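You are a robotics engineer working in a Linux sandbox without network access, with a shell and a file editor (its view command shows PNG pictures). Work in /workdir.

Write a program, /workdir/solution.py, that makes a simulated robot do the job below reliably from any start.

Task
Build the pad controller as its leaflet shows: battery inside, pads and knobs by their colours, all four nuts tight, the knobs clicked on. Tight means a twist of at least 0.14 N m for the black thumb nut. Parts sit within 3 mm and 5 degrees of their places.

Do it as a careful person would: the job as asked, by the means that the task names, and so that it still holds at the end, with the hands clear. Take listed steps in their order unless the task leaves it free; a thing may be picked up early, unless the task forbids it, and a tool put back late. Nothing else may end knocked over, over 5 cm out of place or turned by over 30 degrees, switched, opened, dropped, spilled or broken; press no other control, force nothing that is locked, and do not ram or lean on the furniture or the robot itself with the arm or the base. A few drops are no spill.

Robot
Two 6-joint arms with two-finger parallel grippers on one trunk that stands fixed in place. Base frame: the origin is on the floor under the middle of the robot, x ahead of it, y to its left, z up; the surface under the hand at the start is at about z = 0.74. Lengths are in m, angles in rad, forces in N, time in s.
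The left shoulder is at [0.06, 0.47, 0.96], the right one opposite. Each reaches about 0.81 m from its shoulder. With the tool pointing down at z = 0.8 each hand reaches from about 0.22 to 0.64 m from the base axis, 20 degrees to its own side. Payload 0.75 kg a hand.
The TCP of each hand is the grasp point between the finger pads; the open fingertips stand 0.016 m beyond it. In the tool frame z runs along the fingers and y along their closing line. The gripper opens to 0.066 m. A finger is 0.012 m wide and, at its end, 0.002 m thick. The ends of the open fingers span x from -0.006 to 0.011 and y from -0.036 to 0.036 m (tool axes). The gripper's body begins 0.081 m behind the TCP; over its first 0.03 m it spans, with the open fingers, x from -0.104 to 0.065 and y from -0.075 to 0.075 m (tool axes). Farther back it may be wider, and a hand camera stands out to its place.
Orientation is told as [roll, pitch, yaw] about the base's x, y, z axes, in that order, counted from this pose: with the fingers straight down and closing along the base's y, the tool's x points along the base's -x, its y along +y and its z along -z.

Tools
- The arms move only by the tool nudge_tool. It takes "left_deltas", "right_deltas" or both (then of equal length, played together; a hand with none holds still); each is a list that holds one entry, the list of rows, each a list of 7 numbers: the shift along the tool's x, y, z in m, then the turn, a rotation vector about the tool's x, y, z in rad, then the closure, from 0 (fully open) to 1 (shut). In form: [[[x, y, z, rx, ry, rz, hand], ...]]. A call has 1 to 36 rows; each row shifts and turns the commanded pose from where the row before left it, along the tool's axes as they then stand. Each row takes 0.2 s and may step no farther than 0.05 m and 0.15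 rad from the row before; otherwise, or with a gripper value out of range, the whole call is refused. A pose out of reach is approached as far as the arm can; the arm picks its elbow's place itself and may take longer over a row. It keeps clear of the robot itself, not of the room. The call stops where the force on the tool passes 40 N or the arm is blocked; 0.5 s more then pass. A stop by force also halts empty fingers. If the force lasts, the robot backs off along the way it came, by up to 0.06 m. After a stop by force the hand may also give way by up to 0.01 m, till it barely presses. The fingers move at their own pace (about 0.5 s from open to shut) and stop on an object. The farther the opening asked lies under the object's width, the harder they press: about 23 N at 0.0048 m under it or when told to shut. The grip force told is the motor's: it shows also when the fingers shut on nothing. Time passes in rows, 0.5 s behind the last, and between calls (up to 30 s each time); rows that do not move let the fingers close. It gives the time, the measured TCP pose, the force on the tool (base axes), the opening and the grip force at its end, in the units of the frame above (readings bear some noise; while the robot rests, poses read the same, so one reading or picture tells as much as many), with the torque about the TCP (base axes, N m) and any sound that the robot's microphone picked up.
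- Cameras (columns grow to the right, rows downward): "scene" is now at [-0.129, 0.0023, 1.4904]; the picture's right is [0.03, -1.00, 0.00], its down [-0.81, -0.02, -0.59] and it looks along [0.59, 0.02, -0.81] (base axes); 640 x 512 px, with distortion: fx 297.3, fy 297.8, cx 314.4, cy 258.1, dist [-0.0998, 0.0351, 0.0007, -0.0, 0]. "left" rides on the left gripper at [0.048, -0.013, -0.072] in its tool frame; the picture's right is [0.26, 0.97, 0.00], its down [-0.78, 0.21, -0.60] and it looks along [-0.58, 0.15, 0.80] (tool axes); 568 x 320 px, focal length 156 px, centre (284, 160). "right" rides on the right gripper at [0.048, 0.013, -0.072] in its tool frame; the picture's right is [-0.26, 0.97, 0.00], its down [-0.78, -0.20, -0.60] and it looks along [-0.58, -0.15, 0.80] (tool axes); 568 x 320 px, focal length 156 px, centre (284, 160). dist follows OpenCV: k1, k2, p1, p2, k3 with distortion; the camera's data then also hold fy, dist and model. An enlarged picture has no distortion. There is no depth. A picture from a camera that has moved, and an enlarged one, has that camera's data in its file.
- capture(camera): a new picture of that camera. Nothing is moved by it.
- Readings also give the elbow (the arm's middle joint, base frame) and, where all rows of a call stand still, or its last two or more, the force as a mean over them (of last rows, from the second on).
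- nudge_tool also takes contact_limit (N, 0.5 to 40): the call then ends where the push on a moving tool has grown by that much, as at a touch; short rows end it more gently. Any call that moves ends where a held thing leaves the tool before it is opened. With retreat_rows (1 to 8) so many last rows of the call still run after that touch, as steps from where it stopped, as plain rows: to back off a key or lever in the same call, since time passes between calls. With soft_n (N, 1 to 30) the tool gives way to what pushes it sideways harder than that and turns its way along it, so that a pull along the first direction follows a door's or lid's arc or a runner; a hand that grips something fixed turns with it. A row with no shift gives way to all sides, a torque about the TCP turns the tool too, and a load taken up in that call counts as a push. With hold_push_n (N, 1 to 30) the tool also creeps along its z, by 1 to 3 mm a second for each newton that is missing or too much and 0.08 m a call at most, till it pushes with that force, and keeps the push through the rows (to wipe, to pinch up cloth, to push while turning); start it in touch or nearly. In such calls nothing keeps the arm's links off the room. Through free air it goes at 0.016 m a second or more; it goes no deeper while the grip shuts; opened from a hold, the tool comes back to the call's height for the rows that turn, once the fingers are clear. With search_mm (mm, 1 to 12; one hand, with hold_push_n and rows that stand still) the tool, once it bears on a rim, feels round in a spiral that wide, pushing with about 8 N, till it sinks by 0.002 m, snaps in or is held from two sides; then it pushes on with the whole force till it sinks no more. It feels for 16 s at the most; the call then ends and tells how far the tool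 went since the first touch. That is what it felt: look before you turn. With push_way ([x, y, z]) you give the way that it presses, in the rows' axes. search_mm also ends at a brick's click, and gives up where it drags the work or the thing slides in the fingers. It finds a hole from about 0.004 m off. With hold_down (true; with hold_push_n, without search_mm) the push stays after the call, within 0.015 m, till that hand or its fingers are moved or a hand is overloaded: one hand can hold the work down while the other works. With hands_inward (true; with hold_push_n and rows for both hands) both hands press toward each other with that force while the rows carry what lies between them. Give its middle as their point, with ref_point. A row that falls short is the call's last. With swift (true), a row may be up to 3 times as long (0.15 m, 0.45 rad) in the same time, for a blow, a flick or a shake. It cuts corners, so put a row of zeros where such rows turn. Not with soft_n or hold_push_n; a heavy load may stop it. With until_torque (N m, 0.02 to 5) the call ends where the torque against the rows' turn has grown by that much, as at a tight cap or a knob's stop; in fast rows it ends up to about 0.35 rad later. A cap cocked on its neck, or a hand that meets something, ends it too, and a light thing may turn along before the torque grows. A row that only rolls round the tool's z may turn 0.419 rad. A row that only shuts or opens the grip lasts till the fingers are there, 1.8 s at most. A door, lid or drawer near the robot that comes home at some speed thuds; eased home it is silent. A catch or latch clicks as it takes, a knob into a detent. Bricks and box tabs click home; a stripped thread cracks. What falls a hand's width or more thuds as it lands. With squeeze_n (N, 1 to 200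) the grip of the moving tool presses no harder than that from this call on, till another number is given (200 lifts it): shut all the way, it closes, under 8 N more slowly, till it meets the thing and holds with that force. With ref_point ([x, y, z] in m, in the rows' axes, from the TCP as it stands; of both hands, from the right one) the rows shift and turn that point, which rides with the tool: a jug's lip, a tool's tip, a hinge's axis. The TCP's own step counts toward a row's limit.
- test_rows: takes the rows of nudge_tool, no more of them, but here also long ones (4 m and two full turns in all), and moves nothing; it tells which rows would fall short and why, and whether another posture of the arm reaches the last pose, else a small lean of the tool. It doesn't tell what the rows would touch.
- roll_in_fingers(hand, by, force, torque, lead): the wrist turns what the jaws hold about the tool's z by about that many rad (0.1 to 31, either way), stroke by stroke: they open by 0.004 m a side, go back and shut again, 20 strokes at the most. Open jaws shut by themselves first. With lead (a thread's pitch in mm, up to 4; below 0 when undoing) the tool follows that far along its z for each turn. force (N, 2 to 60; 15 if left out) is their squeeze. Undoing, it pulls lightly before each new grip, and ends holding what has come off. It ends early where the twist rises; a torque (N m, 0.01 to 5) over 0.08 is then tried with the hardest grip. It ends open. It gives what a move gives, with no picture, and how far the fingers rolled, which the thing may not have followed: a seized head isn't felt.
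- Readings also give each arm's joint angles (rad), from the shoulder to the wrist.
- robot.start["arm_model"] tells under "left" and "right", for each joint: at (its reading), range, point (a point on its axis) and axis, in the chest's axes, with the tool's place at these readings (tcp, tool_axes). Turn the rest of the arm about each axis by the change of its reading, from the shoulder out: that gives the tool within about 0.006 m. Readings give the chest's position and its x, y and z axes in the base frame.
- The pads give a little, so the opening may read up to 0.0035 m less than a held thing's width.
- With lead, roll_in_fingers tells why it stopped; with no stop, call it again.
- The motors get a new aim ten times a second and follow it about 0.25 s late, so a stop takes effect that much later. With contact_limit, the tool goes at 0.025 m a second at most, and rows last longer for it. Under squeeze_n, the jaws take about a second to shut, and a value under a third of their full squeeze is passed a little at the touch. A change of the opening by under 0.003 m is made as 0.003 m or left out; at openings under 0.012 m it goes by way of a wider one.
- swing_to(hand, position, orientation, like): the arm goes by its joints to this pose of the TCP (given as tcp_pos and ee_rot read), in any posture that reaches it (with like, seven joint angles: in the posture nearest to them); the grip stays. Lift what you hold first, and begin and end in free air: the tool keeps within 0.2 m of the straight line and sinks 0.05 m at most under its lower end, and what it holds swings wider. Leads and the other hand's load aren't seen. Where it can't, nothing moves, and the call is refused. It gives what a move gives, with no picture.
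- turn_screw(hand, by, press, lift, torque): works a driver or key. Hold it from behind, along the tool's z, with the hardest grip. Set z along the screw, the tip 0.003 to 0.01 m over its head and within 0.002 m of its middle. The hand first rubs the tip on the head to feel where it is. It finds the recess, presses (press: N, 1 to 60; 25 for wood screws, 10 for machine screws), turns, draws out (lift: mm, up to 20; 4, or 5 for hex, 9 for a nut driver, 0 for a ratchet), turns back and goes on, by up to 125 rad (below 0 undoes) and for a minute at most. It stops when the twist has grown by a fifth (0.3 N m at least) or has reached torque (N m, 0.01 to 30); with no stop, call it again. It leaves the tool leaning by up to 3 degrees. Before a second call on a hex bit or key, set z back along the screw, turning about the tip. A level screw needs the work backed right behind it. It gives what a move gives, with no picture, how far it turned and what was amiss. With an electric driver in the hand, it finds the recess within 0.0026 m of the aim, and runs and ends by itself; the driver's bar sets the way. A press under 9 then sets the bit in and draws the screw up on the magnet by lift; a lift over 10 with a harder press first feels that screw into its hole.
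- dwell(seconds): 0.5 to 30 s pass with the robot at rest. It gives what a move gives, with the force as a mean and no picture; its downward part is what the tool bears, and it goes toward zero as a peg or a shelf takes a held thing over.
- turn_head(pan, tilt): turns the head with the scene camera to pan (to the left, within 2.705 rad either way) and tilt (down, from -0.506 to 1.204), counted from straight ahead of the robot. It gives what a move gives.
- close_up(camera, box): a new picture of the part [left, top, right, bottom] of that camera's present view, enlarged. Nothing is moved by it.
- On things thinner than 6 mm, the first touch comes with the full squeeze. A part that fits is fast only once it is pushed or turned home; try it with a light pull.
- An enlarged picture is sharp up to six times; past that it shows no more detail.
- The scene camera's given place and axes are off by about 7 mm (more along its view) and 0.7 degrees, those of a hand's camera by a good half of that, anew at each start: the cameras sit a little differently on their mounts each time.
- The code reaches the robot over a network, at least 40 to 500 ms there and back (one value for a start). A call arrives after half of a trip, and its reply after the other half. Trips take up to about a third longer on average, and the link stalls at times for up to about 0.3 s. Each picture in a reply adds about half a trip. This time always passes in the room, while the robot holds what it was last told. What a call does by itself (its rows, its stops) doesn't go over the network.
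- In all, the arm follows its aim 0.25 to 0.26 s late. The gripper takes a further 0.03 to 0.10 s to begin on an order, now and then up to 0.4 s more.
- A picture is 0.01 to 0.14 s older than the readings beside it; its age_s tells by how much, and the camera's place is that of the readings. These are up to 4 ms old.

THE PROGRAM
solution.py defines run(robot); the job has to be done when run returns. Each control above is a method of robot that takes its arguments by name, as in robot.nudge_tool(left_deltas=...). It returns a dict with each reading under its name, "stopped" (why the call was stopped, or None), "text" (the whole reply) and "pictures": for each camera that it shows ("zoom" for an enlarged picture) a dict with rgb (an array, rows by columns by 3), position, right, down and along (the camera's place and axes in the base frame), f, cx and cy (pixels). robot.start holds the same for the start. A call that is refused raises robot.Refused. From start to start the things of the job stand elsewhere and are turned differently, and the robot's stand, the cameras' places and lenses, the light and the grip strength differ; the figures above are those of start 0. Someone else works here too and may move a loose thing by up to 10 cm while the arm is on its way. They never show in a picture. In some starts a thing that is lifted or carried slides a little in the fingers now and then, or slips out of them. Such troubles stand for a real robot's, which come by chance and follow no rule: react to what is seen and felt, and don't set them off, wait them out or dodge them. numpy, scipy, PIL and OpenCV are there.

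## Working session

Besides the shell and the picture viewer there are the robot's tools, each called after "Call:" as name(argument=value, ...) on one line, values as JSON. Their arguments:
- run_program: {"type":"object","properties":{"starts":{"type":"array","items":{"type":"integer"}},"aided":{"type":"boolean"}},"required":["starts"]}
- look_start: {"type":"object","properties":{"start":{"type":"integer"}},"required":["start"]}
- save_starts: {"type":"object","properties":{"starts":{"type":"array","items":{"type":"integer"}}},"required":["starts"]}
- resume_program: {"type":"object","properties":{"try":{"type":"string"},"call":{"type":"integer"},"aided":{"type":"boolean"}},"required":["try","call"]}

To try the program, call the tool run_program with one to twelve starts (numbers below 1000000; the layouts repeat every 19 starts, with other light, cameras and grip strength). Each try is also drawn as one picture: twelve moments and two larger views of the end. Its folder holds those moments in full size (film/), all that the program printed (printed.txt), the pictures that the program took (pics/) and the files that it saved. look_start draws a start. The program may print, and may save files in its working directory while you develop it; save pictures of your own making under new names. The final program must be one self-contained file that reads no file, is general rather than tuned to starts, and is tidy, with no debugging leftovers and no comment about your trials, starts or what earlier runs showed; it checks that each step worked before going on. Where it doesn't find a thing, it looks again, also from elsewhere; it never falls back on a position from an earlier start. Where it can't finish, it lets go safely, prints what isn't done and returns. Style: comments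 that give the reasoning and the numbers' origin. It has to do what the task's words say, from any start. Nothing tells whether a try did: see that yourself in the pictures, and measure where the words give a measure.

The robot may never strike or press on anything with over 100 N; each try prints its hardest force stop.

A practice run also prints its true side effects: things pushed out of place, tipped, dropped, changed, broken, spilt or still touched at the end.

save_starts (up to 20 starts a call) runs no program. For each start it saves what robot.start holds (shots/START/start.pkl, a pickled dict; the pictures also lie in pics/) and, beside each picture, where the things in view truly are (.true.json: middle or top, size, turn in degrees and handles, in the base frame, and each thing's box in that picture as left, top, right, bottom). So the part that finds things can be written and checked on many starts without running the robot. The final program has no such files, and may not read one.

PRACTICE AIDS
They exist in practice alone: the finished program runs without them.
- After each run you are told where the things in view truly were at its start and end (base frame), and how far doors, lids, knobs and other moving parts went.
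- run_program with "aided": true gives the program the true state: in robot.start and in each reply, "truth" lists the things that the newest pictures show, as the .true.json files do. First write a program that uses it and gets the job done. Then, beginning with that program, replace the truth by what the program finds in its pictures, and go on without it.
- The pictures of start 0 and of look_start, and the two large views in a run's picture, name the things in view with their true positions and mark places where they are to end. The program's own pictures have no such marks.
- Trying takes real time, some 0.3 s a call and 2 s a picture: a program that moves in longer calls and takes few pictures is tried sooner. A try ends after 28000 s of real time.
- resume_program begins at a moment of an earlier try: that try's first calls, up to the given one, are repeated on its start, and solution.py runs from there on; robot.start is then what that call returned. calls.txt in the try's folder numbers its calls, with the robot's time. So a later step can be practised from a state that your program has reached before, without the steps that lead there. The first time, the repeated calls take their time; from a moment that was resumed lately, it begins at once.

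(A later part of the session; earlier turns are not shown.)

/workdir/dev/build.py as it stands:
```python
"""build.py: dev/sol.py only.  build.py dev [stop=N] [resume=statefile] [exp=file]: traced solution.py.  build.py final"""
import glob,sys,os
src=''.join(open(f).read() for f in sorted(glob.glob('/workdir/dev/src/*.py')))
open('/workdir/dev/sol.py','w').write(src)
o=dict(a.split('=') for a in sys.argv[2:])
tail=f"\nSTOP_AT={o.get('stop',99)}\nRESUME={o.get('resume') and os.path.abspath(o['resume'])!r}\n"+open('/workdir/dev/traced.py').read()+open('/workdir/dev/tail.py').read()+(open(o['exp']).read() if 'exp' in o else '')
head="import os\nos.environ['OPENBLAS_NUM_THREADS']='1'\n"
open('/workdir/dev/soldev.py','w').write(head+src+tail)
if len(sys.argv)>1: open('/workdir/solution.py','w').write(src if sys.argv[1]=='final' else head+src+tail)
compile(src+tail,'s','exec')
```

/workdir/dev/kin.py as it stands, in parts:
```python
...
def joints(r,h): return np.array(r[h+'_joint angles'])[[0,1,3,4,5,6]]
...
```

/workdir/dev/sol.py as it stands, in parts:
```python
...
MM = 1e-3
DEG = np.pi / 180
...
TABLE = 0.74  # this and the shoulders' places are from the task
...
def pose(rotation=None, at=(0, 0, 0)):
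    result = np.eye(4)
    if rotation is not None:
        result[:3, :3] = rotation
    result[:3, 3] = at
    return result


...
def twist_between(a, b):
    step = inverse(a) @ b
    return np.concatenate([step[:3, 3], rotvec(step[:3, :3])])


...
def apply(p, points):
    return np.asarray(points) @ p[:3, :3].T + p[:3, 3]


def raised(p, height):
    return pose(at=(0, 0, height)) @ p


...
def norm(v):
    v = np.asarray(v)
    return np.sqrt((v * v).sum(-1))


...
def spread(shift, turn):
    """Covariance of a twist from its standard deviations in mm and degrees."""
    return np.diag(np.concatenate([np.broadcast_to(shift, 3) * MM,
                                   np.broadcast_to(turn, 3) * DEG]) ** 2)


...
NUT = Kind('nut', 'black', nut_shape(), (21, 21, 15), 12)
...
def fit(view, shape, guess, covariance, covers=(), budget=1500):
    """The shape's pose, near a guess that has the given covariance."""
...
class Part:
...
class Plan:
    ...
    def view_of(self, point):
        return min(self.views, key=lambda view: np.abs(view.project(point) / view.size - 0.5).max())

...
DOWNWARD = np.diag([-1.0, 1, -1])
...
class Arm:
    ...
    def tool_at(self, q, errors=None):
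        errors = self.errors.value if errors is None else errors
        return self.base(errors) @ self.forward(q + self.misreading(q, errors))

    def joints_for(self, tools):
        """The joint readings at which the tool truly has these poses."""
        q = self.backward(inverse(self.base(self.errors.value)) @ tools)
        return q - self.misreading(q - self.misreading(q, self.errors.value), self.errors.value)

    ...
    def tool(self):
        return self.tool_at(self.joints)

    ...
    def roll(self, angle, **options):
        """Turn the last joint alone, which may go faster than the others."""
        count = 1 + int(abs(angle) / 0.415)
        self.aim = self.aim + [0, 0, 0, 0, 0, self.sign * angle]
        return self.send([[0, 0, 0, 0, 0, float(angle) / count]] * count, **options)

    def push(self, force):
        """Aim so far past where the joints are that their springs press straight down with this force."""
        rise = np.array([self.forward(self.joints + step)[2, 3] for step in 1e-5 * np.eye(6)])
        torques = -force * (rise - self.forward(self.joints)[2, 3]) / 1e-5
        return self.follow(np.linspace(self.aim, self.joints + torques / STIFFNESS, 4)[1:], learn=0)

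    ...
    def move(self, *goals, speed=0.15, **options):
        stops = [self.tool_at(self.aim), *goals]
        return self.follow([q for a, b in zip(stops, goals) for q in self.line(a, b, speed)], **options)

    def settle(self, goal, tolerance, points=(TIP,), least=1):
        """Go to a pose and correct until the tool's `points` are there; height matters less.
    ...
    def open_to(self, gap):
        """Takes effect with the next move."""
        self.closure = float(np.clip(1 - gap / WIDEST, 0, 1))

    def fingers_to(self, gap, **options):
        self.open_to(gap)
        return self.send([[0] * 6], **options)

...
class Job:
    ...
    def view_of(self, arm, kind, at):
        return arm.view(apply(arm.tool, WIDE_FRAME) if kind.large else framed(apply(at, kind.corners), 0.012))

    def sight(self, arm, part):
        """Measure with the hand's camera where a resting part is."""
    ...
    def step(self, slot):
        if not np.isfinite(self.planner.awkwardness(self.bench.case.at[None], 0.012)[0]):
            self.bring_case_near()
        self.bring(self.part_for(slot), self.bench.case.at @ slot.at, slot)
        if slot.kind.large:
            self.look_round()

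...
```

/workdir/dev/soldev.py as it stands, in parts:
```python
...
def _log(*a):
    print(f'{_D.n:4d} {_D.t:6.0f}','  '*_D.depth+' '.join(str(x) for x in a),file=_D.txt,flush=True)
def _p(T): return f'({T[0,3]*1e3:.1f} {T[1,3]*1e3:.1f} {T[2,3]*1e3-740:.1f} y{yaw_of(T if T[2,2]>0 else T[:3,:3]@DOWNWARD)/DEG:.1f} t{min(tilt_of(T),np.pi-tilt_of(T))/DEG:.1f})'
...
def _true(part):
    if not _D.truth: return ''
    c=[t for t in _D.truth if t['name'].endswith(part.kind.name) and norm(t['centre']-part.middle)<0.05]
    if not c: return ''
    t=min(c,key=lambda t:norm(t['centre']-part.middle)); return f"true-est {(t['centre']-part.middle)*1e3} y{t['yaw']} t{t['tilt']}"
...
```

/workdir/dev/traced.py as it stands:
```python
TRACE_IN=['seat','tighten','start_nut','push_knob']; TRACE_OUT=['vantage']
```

```bash
cd /workdir; cut -c1-200 runs/016_start0/trace.txt | grep -v fingers_to | head -150
```

```text
 501      0 > step slot nut [-86. -58.]
 501      0   by_way_of nut(383.1 -120.4 -0.0 y-0.0 t0.0) (457.5 43.4 39.9 y180.0 t0.3) True = move right c1.5 lean20 at[-1.4  0.   6.7] gy0 ->(300.0 100.0 0.0 y-90.0 t0.0)   
 501      0   next_move nut(383.1 -120.4 -0.0 y-0.0 t0.0) (457.5 43.4 39.9 y180.0 t0.3) True = move right c1.5 lean20 at[-1.4  0.   6.7] gy0 ->(300.0 100.0 0.0 y-90.0 t0.0) False   
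 501      0   > pick nut(383.1 -120.4 -0.0 y-0.0 t0.0) move right c1.5 lean20 at[-1.4  0.   6.7] gy0 ->(300.0 100.0 0.0 y-90.0 t0.0)
 503    609       fit#1 sight s0.88 L70 d[-0.5  0.3  0.6 -0.5 -0.4  0. ]
 503    609     sight right nut(383.1 -120.4 -0.0 y-60.0 t0.0) = None (383.1 -119.8 0.1 y-60.0 t0.0) true-est [-2.1  9.7 -0.6] y36.0 t0  
 504    610     settle (387.1 -126.6 36.5 y-60.0 t20.0) 1.80 = 1.16   
 506    612     settle (387.1 -126.6 24.5 y-60.0 t20.0) 1.20 = 1.02  [2 calls] 
 510    615       fit#2 sight_load s0.75 L61 d[-0.4  0.2  1.1  0.2  0.2  0.1]
 510    615       fit#2 sight_load s0.76 L62 d[-0.3  0.3  1.5  0.6 -0.3  0.2]
 510    615       fit#2 sight_load s0.76 L62 d[-0.4  0.3  1.5  0.4  0.1  0.5]
 510    615     sight_load right = None held tip-in-part [-2.  -0.   6.3] up-in-tool [20.   0.2] gap 19.8 true-est [-2.2  9.2 -0.2] y36.0 t0  
 510    615   > set_down right (300.0 100.0 0.0 y-90.0 t0.0)
 512    619       fit#3 sight_load s0.76 L61 d[-0.1  0.2  0.9  0.3  0.   0.1]
 512    619       fit#3 sight_load s0.76 L62 d[-0.1  0.3  1.2  0.4 -0.1  0.2]
 512    619       fit#3 sight_load s0.76 L62 d[-0.   0.4  1.2  1.  -0.6  0.6]
 512    619     sight_load right = None held tip-in-part [-2.1 -0.   6.2] up-in-tool [20.   0.2] gap 19.8 true-est [-3.1  9.4 -0.9] y7.0 t0  
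 514    621     settle (300.0 92.8 23.8 y-89.8 t20.0) 2.00 = 0.42  [2 calls] 
 517    623     lower right (300.0 92.8 19.8 y-89.8 t20.0) = 1.10 F[-3.8 -8.1  5.3] tool(301.3 94.3 20.9 y-89.9 t20.2) [3 calls] 
 522    627       fit#4 sight s0.95 L70 d[-2.3  2.1  2.5 -0.1  0.2  0. ]
 522    627     sight right nut(300.0 100.0 0.0 y-90.0 t0.0) = None (302.0 102.2 1.3 y-90.0 t0.1) true-est [-3.   8.8 -1.8] y6.0 t0  
 522    627   next_move nut(302.0 102.2 1.3 y-90.0 t0.1) (457.5 43.4 39.9 y180.0 t0.3) True = move left c0.2 lean0 at[-4.  0.  5.] gy0 ->(457.5 43.4 39.9 y30.0 t0.3) True   
 522    627   > pick nut(302.0 102.2 1.3 y-90.0 t0.1) move left c0.2 lean0 at[-4.  0.  5.] gy0 ->(457.5 43.4 39.9 y30.0 t0.3)
 525    639       fit#5 sight s0.95 L99 d[-1.3 -0.5 -0.   0.   0.6  0. ]
 525    639     sight left nut(302.0 102.2 1.3 y30.0 t0.1) = None (301.3 101.2 -0.0 y30.0 t0.0) true-est [-2.3  9.8 -0.5] y6.0 t0  
 526    640     settle (301.3 101.2 37.0 y30.0 t0.0) 1.80 = 0.74   
 527    641     settle (301.3 101.2 25.0 y30.0 t0.0) 1.20 = 0.92   
 531    644       fit#6 sight_load s1.00 L79 d[-0.2 -0.  -0.9 -0.2  1.1  0. ]
 531    644     sight_load left = None held tip-in-part [-3.1  0.   5. ] up-in-tool [-0.3 -0.5] gap 19.8 true-est [-2.  10.2 -0.2] y7.0 t0  
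 531    644   > mount left slot nut [-86. -58.] (-86.0 -58.0 -701.1 y-150.0 t0.0)
 533    647       fit#7 sight s1.00 L558 d[ 1.2  1.5 -0.4  0.1  0.1 -0. ]
 533    647     sight left case(371.6 -14.5 0.5 y180.0 t0.3) = None (370.4 -16.0 -0.4 y180.0 t0.0) true-est [-1.4 10.  -0.2] y-180.0 t0  
 534    647       fit#8 sight_load s0.89 L79 d[ 0.1  0.  -0.6 -0.3  1.   0. ]
 534    647     sight_load left = None held tip-in-part [-3.1  0.   5.1] up-in-tool [-0.4 -0.4] gap 19.8 true-est [-1.7 11.3 -0.1] y6.0 t1  
 537    649     settle (457.0 42.4 74.9 y29.6 t0.6) 0.90 arr(4, 3) = 0.89  [3 calls] 
 537    649     > seat left (457.0 42.4 65.9 y29.6 t0.6) 2.00
 540    652       lower left (457.0 42.4 65.9 y29.6 t0.6) = 5.88 F[-2.   3.8  6.3] tool(458.0 43.0 71.8 y29.6 t0.8) [3 calls] 
 550    664       lower left (457.0 41.1 65.9 y29.6 t0.6) = -0.24 F[-1.2  2.   7. ] tool(456.2 42.3 65.7 y29.7 t0.5) [3 calls] 
 555    668       fit#9 sight s0.97 L602 d[ 1.1 -1.  -0.4  0.   0.1  0.9]
 555    668     sight left case(370.4 -16.0 -0.4 y180.0 t0.0) = None (369.2 -15.0 -0.4 y-179.2 t0.0) true-est [-1.2 10.  -0.2] y-179.0 t0  
 556    668       fit#10 is_seated s0.89 L99 d[-0.5 -0.5  0.2  0.  -0.1  0.1]
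 556    668     is_seated left nut(455.5 41.9 44.6 y30.0 t0.4) (454.3 44.2 44.9 y30.8 t0.0) = True (454.2 43.6 44.9 y30.8 t0.1) true-est [-1.2 11.4 -0.4] y6.0 t0  
 558    672   fit#11 sight s0.81 L1048 d[-0.9  0.5  0.2  0.   0.   0. ]
 558    672 sight left case(369.2 -15.0 -0.4 y-179.2 t0.0) = None (370.1 -15.6 0.2 y-179.2 t0.0) true-est [-2.1 10.6 -0.8] y-179.0 t0  
 559    672   fit#12 _look s0.93 L108 d[-0.4  0.8  0.2 -0.6 -0.3  0. ]
 559    672 NUT [-0.4  0.8  6.5 -0.6 -0.3  0. ] true-est [-2.7 12.2 -1.1] y6.0 t0
 562    674 settle (455.2 43.7 78.6 y114.8 t0.0) 1.50 = 1.17  [3 calls] 
 564    676 settle (455.2 43.7 64.6 y114.8 t0.0) 0.80 = 0.45  [2 calls] 
 564    676 open q5 2.801 lag 0.7 F[ 6.3 -6.2 -2.3] Tz 0.030 gap 29.8 tool(455.5 44.0 65.0 y115.0 t0.3)
 565    677 shut q5 2.799 lag -1.5 F[-1.7  1.6 -2.1] Tz -0.010 gap 19.8 tool(455.4 44.3 67.5 y114.8 t0.2)
 566    678 pressed q5 2.800 lag -0.7 F[-5.   5.2  2.1] Tz -0.020 gap 19.8 tool(455.6 44.2 65.8 y114.9 t0.5)
 567    680 half q5 0.006 lag 5.2 F[-7.1  6.2  2.2] Tz 0.020 gap 19.8 tool(455.1 44.5 65.3 y-45.2 t0.2)
 568    682 whole q5 -2.793 lag 5.8 F[-0.9  1.3  2.9] Tz 0.050 gap 19.8 tool(455.5 44.3 64.6 y154.4 t0.1)
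 571    687 back q5 2.792 lag -8.3 F[ 6.2 -7.4 -0.6] Tz 0.030 gap 29.8 tool(457.8 43.6 67.2 y114.4 t0.7)
 572    687   fit#13 sight s0.78 L852 d[ 0.4 -0.4 -0.4 -0.  -0.1 -0.2]
 572    687 sight left case(370.1 -15.6 0.2 y-179.2 t0.0) = None (369.7 -15.1 -0.4 y-179.3 t0.1) true-est [-1.7 10.1 -0.2] y-179.0 t0  
 573    687   fit#14 _look s0.93 L100 d[-0.5  0.5 -1.2  0.4  0.5  0. ]
 573    687 NUT [-0.5  0.5  5.3  0.4  0.5  0. ] true-est [-2.5 11.6 -0.2] y50.0 t0
 577    691 settle (455.1 43.8 62.7 y114.8 t0.0) 0.80 = 0.28  [4 calls] 
 577    691 open q5 2.799 lag -0.4 F[ 4.8 -5.7 -2. ] Tz 0.030 gap 29.8 tool(454.9 43.7 62.7 y114.8 t0.0)
 578    692 shut q5 2.802 lag 2.6 F[ 3.8 -2.5  0.6] Tz -0.020 gap 20.2 tool(455.6 43.7 63.9 y115.0 t0.3)
 579    692 pressed q5 2.802 lag 2.4 F[-2.6  3.6  1.7] Tz 0.020 gap 20.2 tool(455.6 43.9 63.9 y115.0 t0.3)
 580    694 half q5 0.014 lag 14.2 F[-0.6  1.5  3.1] Tz 0.040 gap 20.2 tool(454.9 44.9 63.4 y-44.8 t0.1)
 581    696 whole q5 -2.791 lag 9.3 F[ 2.  -2.1  4.4] Tz -0.010 gap 20.2 tool(456.0 44.0 62.9 y154.5 t0.3)
 584    702 back q5 2.797 lag -2.5 F[ 1.9 -1.2 -2.1] Tz 0.000 gap 30.1 tool(456.3 43.9 66.0 y114.6 t0.8)
 585    702   fit#15 sight s0.79 L830 d[-0.6  0.5 -0.5  0.3  0.3  0.2]
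 585    702 sight left case(369.7 -15.1 -0.4 y-179.3 t0.1) = None (370.2 -15.5 -0.5 y-179.2 t0.3) true-est [-2.1 10.4 -0.1] y-179.0 t0  
 586    702   fit#16 _look s0.93 L110 d[-0.6  0.5 -1.2  0.2  0.1 -0. ]
 586    702 NUT [-0.6  0.5  4.1  0.2  0.1 -0. ] true-est [-2.8 11.6  0.9] y89.0 t0
 587    703 settle (455.2 43.9 61.6 y114.8 t0.0) 0.80 = 0.63   
 587    703 open q5 2.803 lag 1.0 F[-6.1  7.6  0.7] Tz 0.020 gap 30.1 tool(455.2 44.0 63.6 y115.0 t0.2)
 588    704 shut q5 2.805 lag 2.7 F[-3.1  4.9  1.7] Tz -0.010 gap 20.2 tool(455.6 43.8 62.9 y115.1 t0.2)
 589    705 pressed q5 2.805 lag 2.5 F[-2.9  5.1  4.1] Tz -0.020 gap 20.2 tool(455.7 43.8 62.9 y115.1 t0.2)
 590    707 half q5 0.009 lag 7.0 F[-1.   1.8  5.6] Tz 0.050 gap 19.8 tool(455.3 44.4 61.7 y-44.9 t0.2)
 591    709 whole q5 -2.789 lag 8.9 F[-2.3  1.   0.9] Tz 0.030 gap 19.8 tool(457.2 43.6 61.1 y154.8 t0.3)
 594    714 back q5 2.794 lag -6.2 F[-0.6  1.5  1.3] Tz 0.020 gap 29.8 tool(458.6 40.9 60.1 y114.7 t0.7)
 595    714   fit#17 sight s0.76 L775 d[ 0.1 -0.4 -0.4 -0.1 -0.3 -0.2]
 595    714 sight left case(370.2 -15.5 -0.5 y-179.2 t0.3) = None (370.2 -15.1 -0.4 y-179.4 t0.3) true-est [-1.3 10.1 -0.2] y-179.0 t0  
 596    714   fit#18 _look s0.97 L101 d[-0.3  0.7 -0.5  1.   0.8  0. ]
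 596    714 NUT [-0.3  0.7  3.5  1.   0.8  0. ] true-est [-2.  11.8  0.7] y139.0 t0
 598    716 settle (455.8 43.7 60.8 y114.9 t0.0) 0.80 = 0.63  [2 calls] 
 598    716 open q5 2.801 lag 0.5 F[ 7.5 -7.2 -2.8] Tz -0.010 gap 29.8 tool(455.4 44.0 61.9 y114.8 t0.2)
 599    717 shut q5 2.797 lag -3.7 F[  9.9 -10.3  -0.9] Tz -0.020 gap 20.2 tool(455.2 45.1 62.0 y114.7 t0.3)
 600    718 pressed q5 2.802 lag 1.9 F[ 3.6 -4.   7. ] Tz 0.010 gap 20.5 tool(455.4 44.8 61.0 y115.0 t0.2)
 601    720 half q5 0.007 lag 6.7 F[ 4.6 -5.6  5.4] Tz 0.030 gap 20.2 tool(456.0 44.2 59.7 y-45.2 t0.2)
 602    722 whole q5 -2.790 lag 9.3 F[-1.1  2.8  1. ] Tz -0.010 gap 20.2 tool(455.2 44.6 59.0 y154.4 t0.3)
 605    727 back q5 2.792 lag -8.3 F[-0.1  0.2 -0.9] Tz -0.020 gap 30.1 tool(455.0 44.6 62.4 y114.2 t0.4)
 606    727   fit#19 sight s0.78 L788 d[-0.2  0.3 -0.6  0.3  0.2  0.2]
 606    727 sight left case(370.2 -15.1 -0.4 y-179.4 t0.3) = None (370.4 -15.3 -0.6 y-179.2 t0.2) true-est [-2.3 11.2 -0. ] y-179.0 t0  
 607    727   fit#20 _look s0.92 L109 d[-0.4  0.3 -0.9 -0.8 -1.   0. ]
 607    727 NUT [-0.4  0.3  2.6 -0.8 -1.   0. ] true-est [-3.  11.4  0.5] y177.0 t0
 612    731 settle (455.5 44.0 60.0 y114.9 t0.0) 0.80 = 0.35  [5 calls] 
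 612    731 open q5 2.801 lag 0.4 F[-2.   3.4  0.9] Tz 0.010 gap 30.1 tool(455.6 44.3 59.8 y114.9 t0.0)
 613    733 shut q5 2.802 lag 1.6 F[-5.5  7.7 -0.3] Tz -0.030 gap 20.2 tool(455.2 45.0 57.5 y115.0 t0.4)
 614    734 pressed q5 2.802 lag 1.5 F[-1.6  1.7  4. ] Tz 0.030 gap 20.2 tool(455.3 45.0 57.5 y115.0 t0.4)
 615    735 half q5 0.011 lag 10.4 F[ 3.6 -2.8  6. ] Tz 0.070 gap 20.5 tool(455.8 44.3 56.3 y-45.0 t0.2)
 616    738 whole q5 -2.793 lag 6.8 F[ 1.1 -0.3  4.2] Tz 0.000 gap 19.8 tool(455.0 44.4 54.8 y154.3 t0.2)
 619    743 back q5 2.785 lag -14.7 F[-4.8  2.9  5.5] Tz -0.030 gap 30.1 tool(445.4 36.3 53.9 y112.7 t0.3)
 620    743   fit#21 sight s0.16 L708 d[-8.3 -4.2  1.1  0.1  0.1  2.3]
 620    743 TROUBLE sight the case is not where it was
 620    743 Traceback (most recent call last):
  File "solution.py", line 1852, in run
    (globals().get('experiment') or Job.build)(job)
    ~~~~~~~~~~~~~~~~~~~~~~~~~~~~~~~~~~~~~~~~~~^^^^^
  File "solution.py", line 1880, in experiment
    h=_look(job,arm,slot,h)
  File "solution.py", line 1863, in _look
    case=job.bench.case; job.sight(arm,case)
                         ~~~~~~~~~^^^^^^^^^^
  File "solution.py", line 1785, in g
    try: r=f(self,*a,**k)
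           ~^^^^^^^^^^^^^
  File "solution.py", line 1499, in sight
    raise Trouble(f'the {part.kind} is not where it was')
<run_path>.Trouble: the case is not where it was
```

```bash
cd /workdir; python dev/show.py runs/016_start0 2 800 7- 8- 13 14 2 4
```

```text
(no output)
```

View /tmp/a.png

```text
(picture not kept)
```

```bash
cd /workdir; cat > dev/exp/nut.py <<'E'

def _axis(job,arm,slot,z,roll,at=None):
    at=apply(job.bench.case.at@slot.at,[*(slot.off[:2]),z+16*MM])
    q=arm.joints_for(pose(DOWNWARD,at)); q[5]=-arm.sign*roll
    return arm.tool_at(q)
def _look(job,arm,slot,h,kind=NUT):
    case=job.bench.case; job.sight(arm,case)
    home=raised(case.at@slot.at,h)
    f=fit(job.view_of(arm,kind,home),kind.shape,home,spread([.3,.3,2],[1,1,0]),[arm.cover],4000)
    d=twist_between(case.at@slot.at,f.at); _log(kind.name.upper(),d/np.r_[[MM]*3,[DEG]*3],_true(Part(kind,f.at))); slot.off=d
    return d[2]
def _ft(arm,tag): _log(tag,f'q5 {arm.joints[5]:.3f} lag {(arm.aim[5]-arm.joints[5])*arm.sign*1e3:.1f} F{arm.force} Tz {arm.torque[2]:.3f} gap {arm.gap*1e3:.1f} tool{_p(arm.tool)} aim{_p(arm.tool_at(arm.aim))}')
def _push(job,arm,slot):
    _ft(arm,'touch')
    for f in (6,10,14,18,22,26,30):
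        r=arm.push(f); _ft(arm,f'push {f} {(arm.aim-arm.joints)*1e3}')
        if r.get('heard'): break
def experiment(job):
    Job.start_nut=lambda s,a:None; Job.push_knob=_push
    job.bench.case.at[2,3]=TABLE+.0005
    for k in (12,):
        slot=job.bench.slots[k]; slot.off=np.zeros(3)
        job.step(slot)
        arm=min(job.arms,key=lambda a:norm(a.tool[:3,3]-job.bench.case.at[:3,3]))
        h=slot.let_go
        arm.open_to(0.028)
        arm.move(_axis(job,arm,slot,0.03,2.8))
        for n in range(10):
            h=_look(job,arm,slot,h)
            z=max(h+4*MM,8*MM)
            if n==0: arm.settle(_axis(job,arm,slot,h+0.017,2.8),1.5*MM,least=2)
            arm.move(_axis(job,arm,slot,z,2.8),learn=0.3); _ft(arm,'open')
            arm.fingers_to(0,squeeze_n=12 if h>1.6*MM else 200); _ft(arm,'shut')
            arm.move(raised(arm.tool_at(arm.aim),-1*MM),learn=0); _ft(arm,'pressed')
            if h>1.6*MM:
                arm.roll(5.6); _ft(arm,'whole')
            else:
                for j in range(28):
                    arm.roll(0.2); _ft(arm,'step')
                    if abs(arm.torque[2])>0.26: break
                else: j=99
            arm.fingers_to(0.028)
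            if h<=1.6*MM and j<99: break
            arm.roll(-(arm.aim[5]*arm.sign+2.8)); _ft(arm,'back')
        _look(job,arm,slot,h)
        arm.move(raised(arm.tool,0.04),squeeze_n=200)
        _look(job,arm,slot,h)
    for k in (15,17,19):
        slot=job.bench.slots[k]
        job.is_seated=lambda *a:True
        job.step(slot)
        arm=min(job.arms,key=lambda a:norm(a.tool[:3,3]-job.bench.case.at[:3,3]))
        _look(job,arm,slot,0.001,slot.kind)
E
python dev/build.py dev resume=runs/015_start0/state_0501_slot11.pkl exp=dev/exp/nut.py
```

```text
(no output)
```

Call:
resume_program(try="015_start0", call=501, aided=true)

```text
start 0: the program ran to its end; ended at 738 s after 121 calls; force stops 0; side effects: none; picture: runs/017_start0/film.png
truly, at the start (base frame, m): pad controller case middle [0.54, -0.005, 0.765], turned -90.0 degrees; block battery middle [0.42, 0.005, 0.748], turned 113.0 degrees; green circuit board middle [0.477, 0.258, 0.768], turned 37.0 degrees; yellow drum pad middle [0.422, 0.118, 0.747], turned 8.0 degrees; green drum pad middle [0.318, 0.308, 0.747], turned -93.0 degrees; blue drum pad middle [0.287, 0.108, 0.747], turned -78.0 degrees; red drum pad middle [0.314, 0.25, 0.747], turned 108.0 degrees; green drum pad middle [0.35, 0.114, 0.747], turned 85.0 degrees; white face plate middle [0.574, -0.271, 0.759], turned -91.0 degrees; black thumb nut middle [0.393, -0.054, 0.747], turned 16.0 degrees; black thumb nut middle [0.381, -0.11, 0.747], turned 36.0 degrees; black thumb nut middle [0.359, -0.188, 0.747], turned -59.0 degrees; black thumb nut middle [0.457, -0.303, 0.747], turned 77.0 degrees; small orange knob middle [0.321, 0.018, 0.748], turned 103.0 degrees; small black knob middle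 [0.397, -0.24, 0.748], turned -150.0 degrees; small purple knob middle [0.286, -0.158, 0.748], turned 51.0 degrees
truly, at the end (base frame, m): pad controller case middle [0.365, -0.011, 0.765], turned -179.0 degrees; green circuit board middle [0.364, -0.011, 0.779], turned -179.0 degrees; red drum pad middle [0.418, -0.011, 0.777], turned -178.0 degrees; yellow drum pad middle [0.382, -0.012, 0.777], turned 1.0 degrees; green drum pad middle [0.31, 0.03, 0.777], turned 92.0 degrees; blue drum pad middle [0.418, 0.032, 0.777], turned -89.0 degrees; blue drum pad middle [0.31, -0.014, 0.777], turned -89.0 degrees; red drum pad middle [0.381, 0.032, 0.777], turned -89.0 degrees; yellow drum pad middle [0.346, 0.031, 0.777], turned -89.0 degrees; green drum pad middle [0.346, -0.013, 0.777], turned 91.0 degrees; white face plate middle [0.364, -0.011, 0.778], turned -179.0 degrees; black thumb nut middle [0.318, 0.171, 0.747], turned 106.0 degrees; black thumb nut middle [0.28, -0.071, 0.786], turned -54.0 degrees; black thumb nut middle [0.457, -0.303, 0.747], turned 77.0 degrees; small orange knob middle [0.419, -0.168, 0.748], turned 73.0 degrees; small black knob middle [0.397, -0.24, 0.748], turned -150.0 degrees
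ution.py", line 1852, in run
    (globals().get('experiment') or Job.build)(job)
    ~~~~~~~~~~~~~~~~~~~~~~~~~~~~~~~~~~~~~~~~~~^^^^^
  File "solution.py", line 1895, in experiment
    arm.roll(0.2); _ft(arm,'step')
    ~~~~~~~~^^^^^
  File "solution.py", line 991, in roll
    return self.send([[0, 0, 0, 0, 0, float(angle) / count]] * count, **options)
           ~~~~~~~~~^^^^^^^^^^^^^^^^^^^^^^^^^^^^^^^^^^^^^^^^^^^^^^^^^^^^^^^^^^^^
  File "solution.py", line 984, in send
    raise Trouble(f"the {self.side} arm was stopped: {reply['stopped']}")
<run_path>.Trouble: the right arm was stopped: stopped in row 1 (right hand): the held thing left the tool; the commanded pose is now the measured one

calls 622 pics 22 real 313 cpu 2
```

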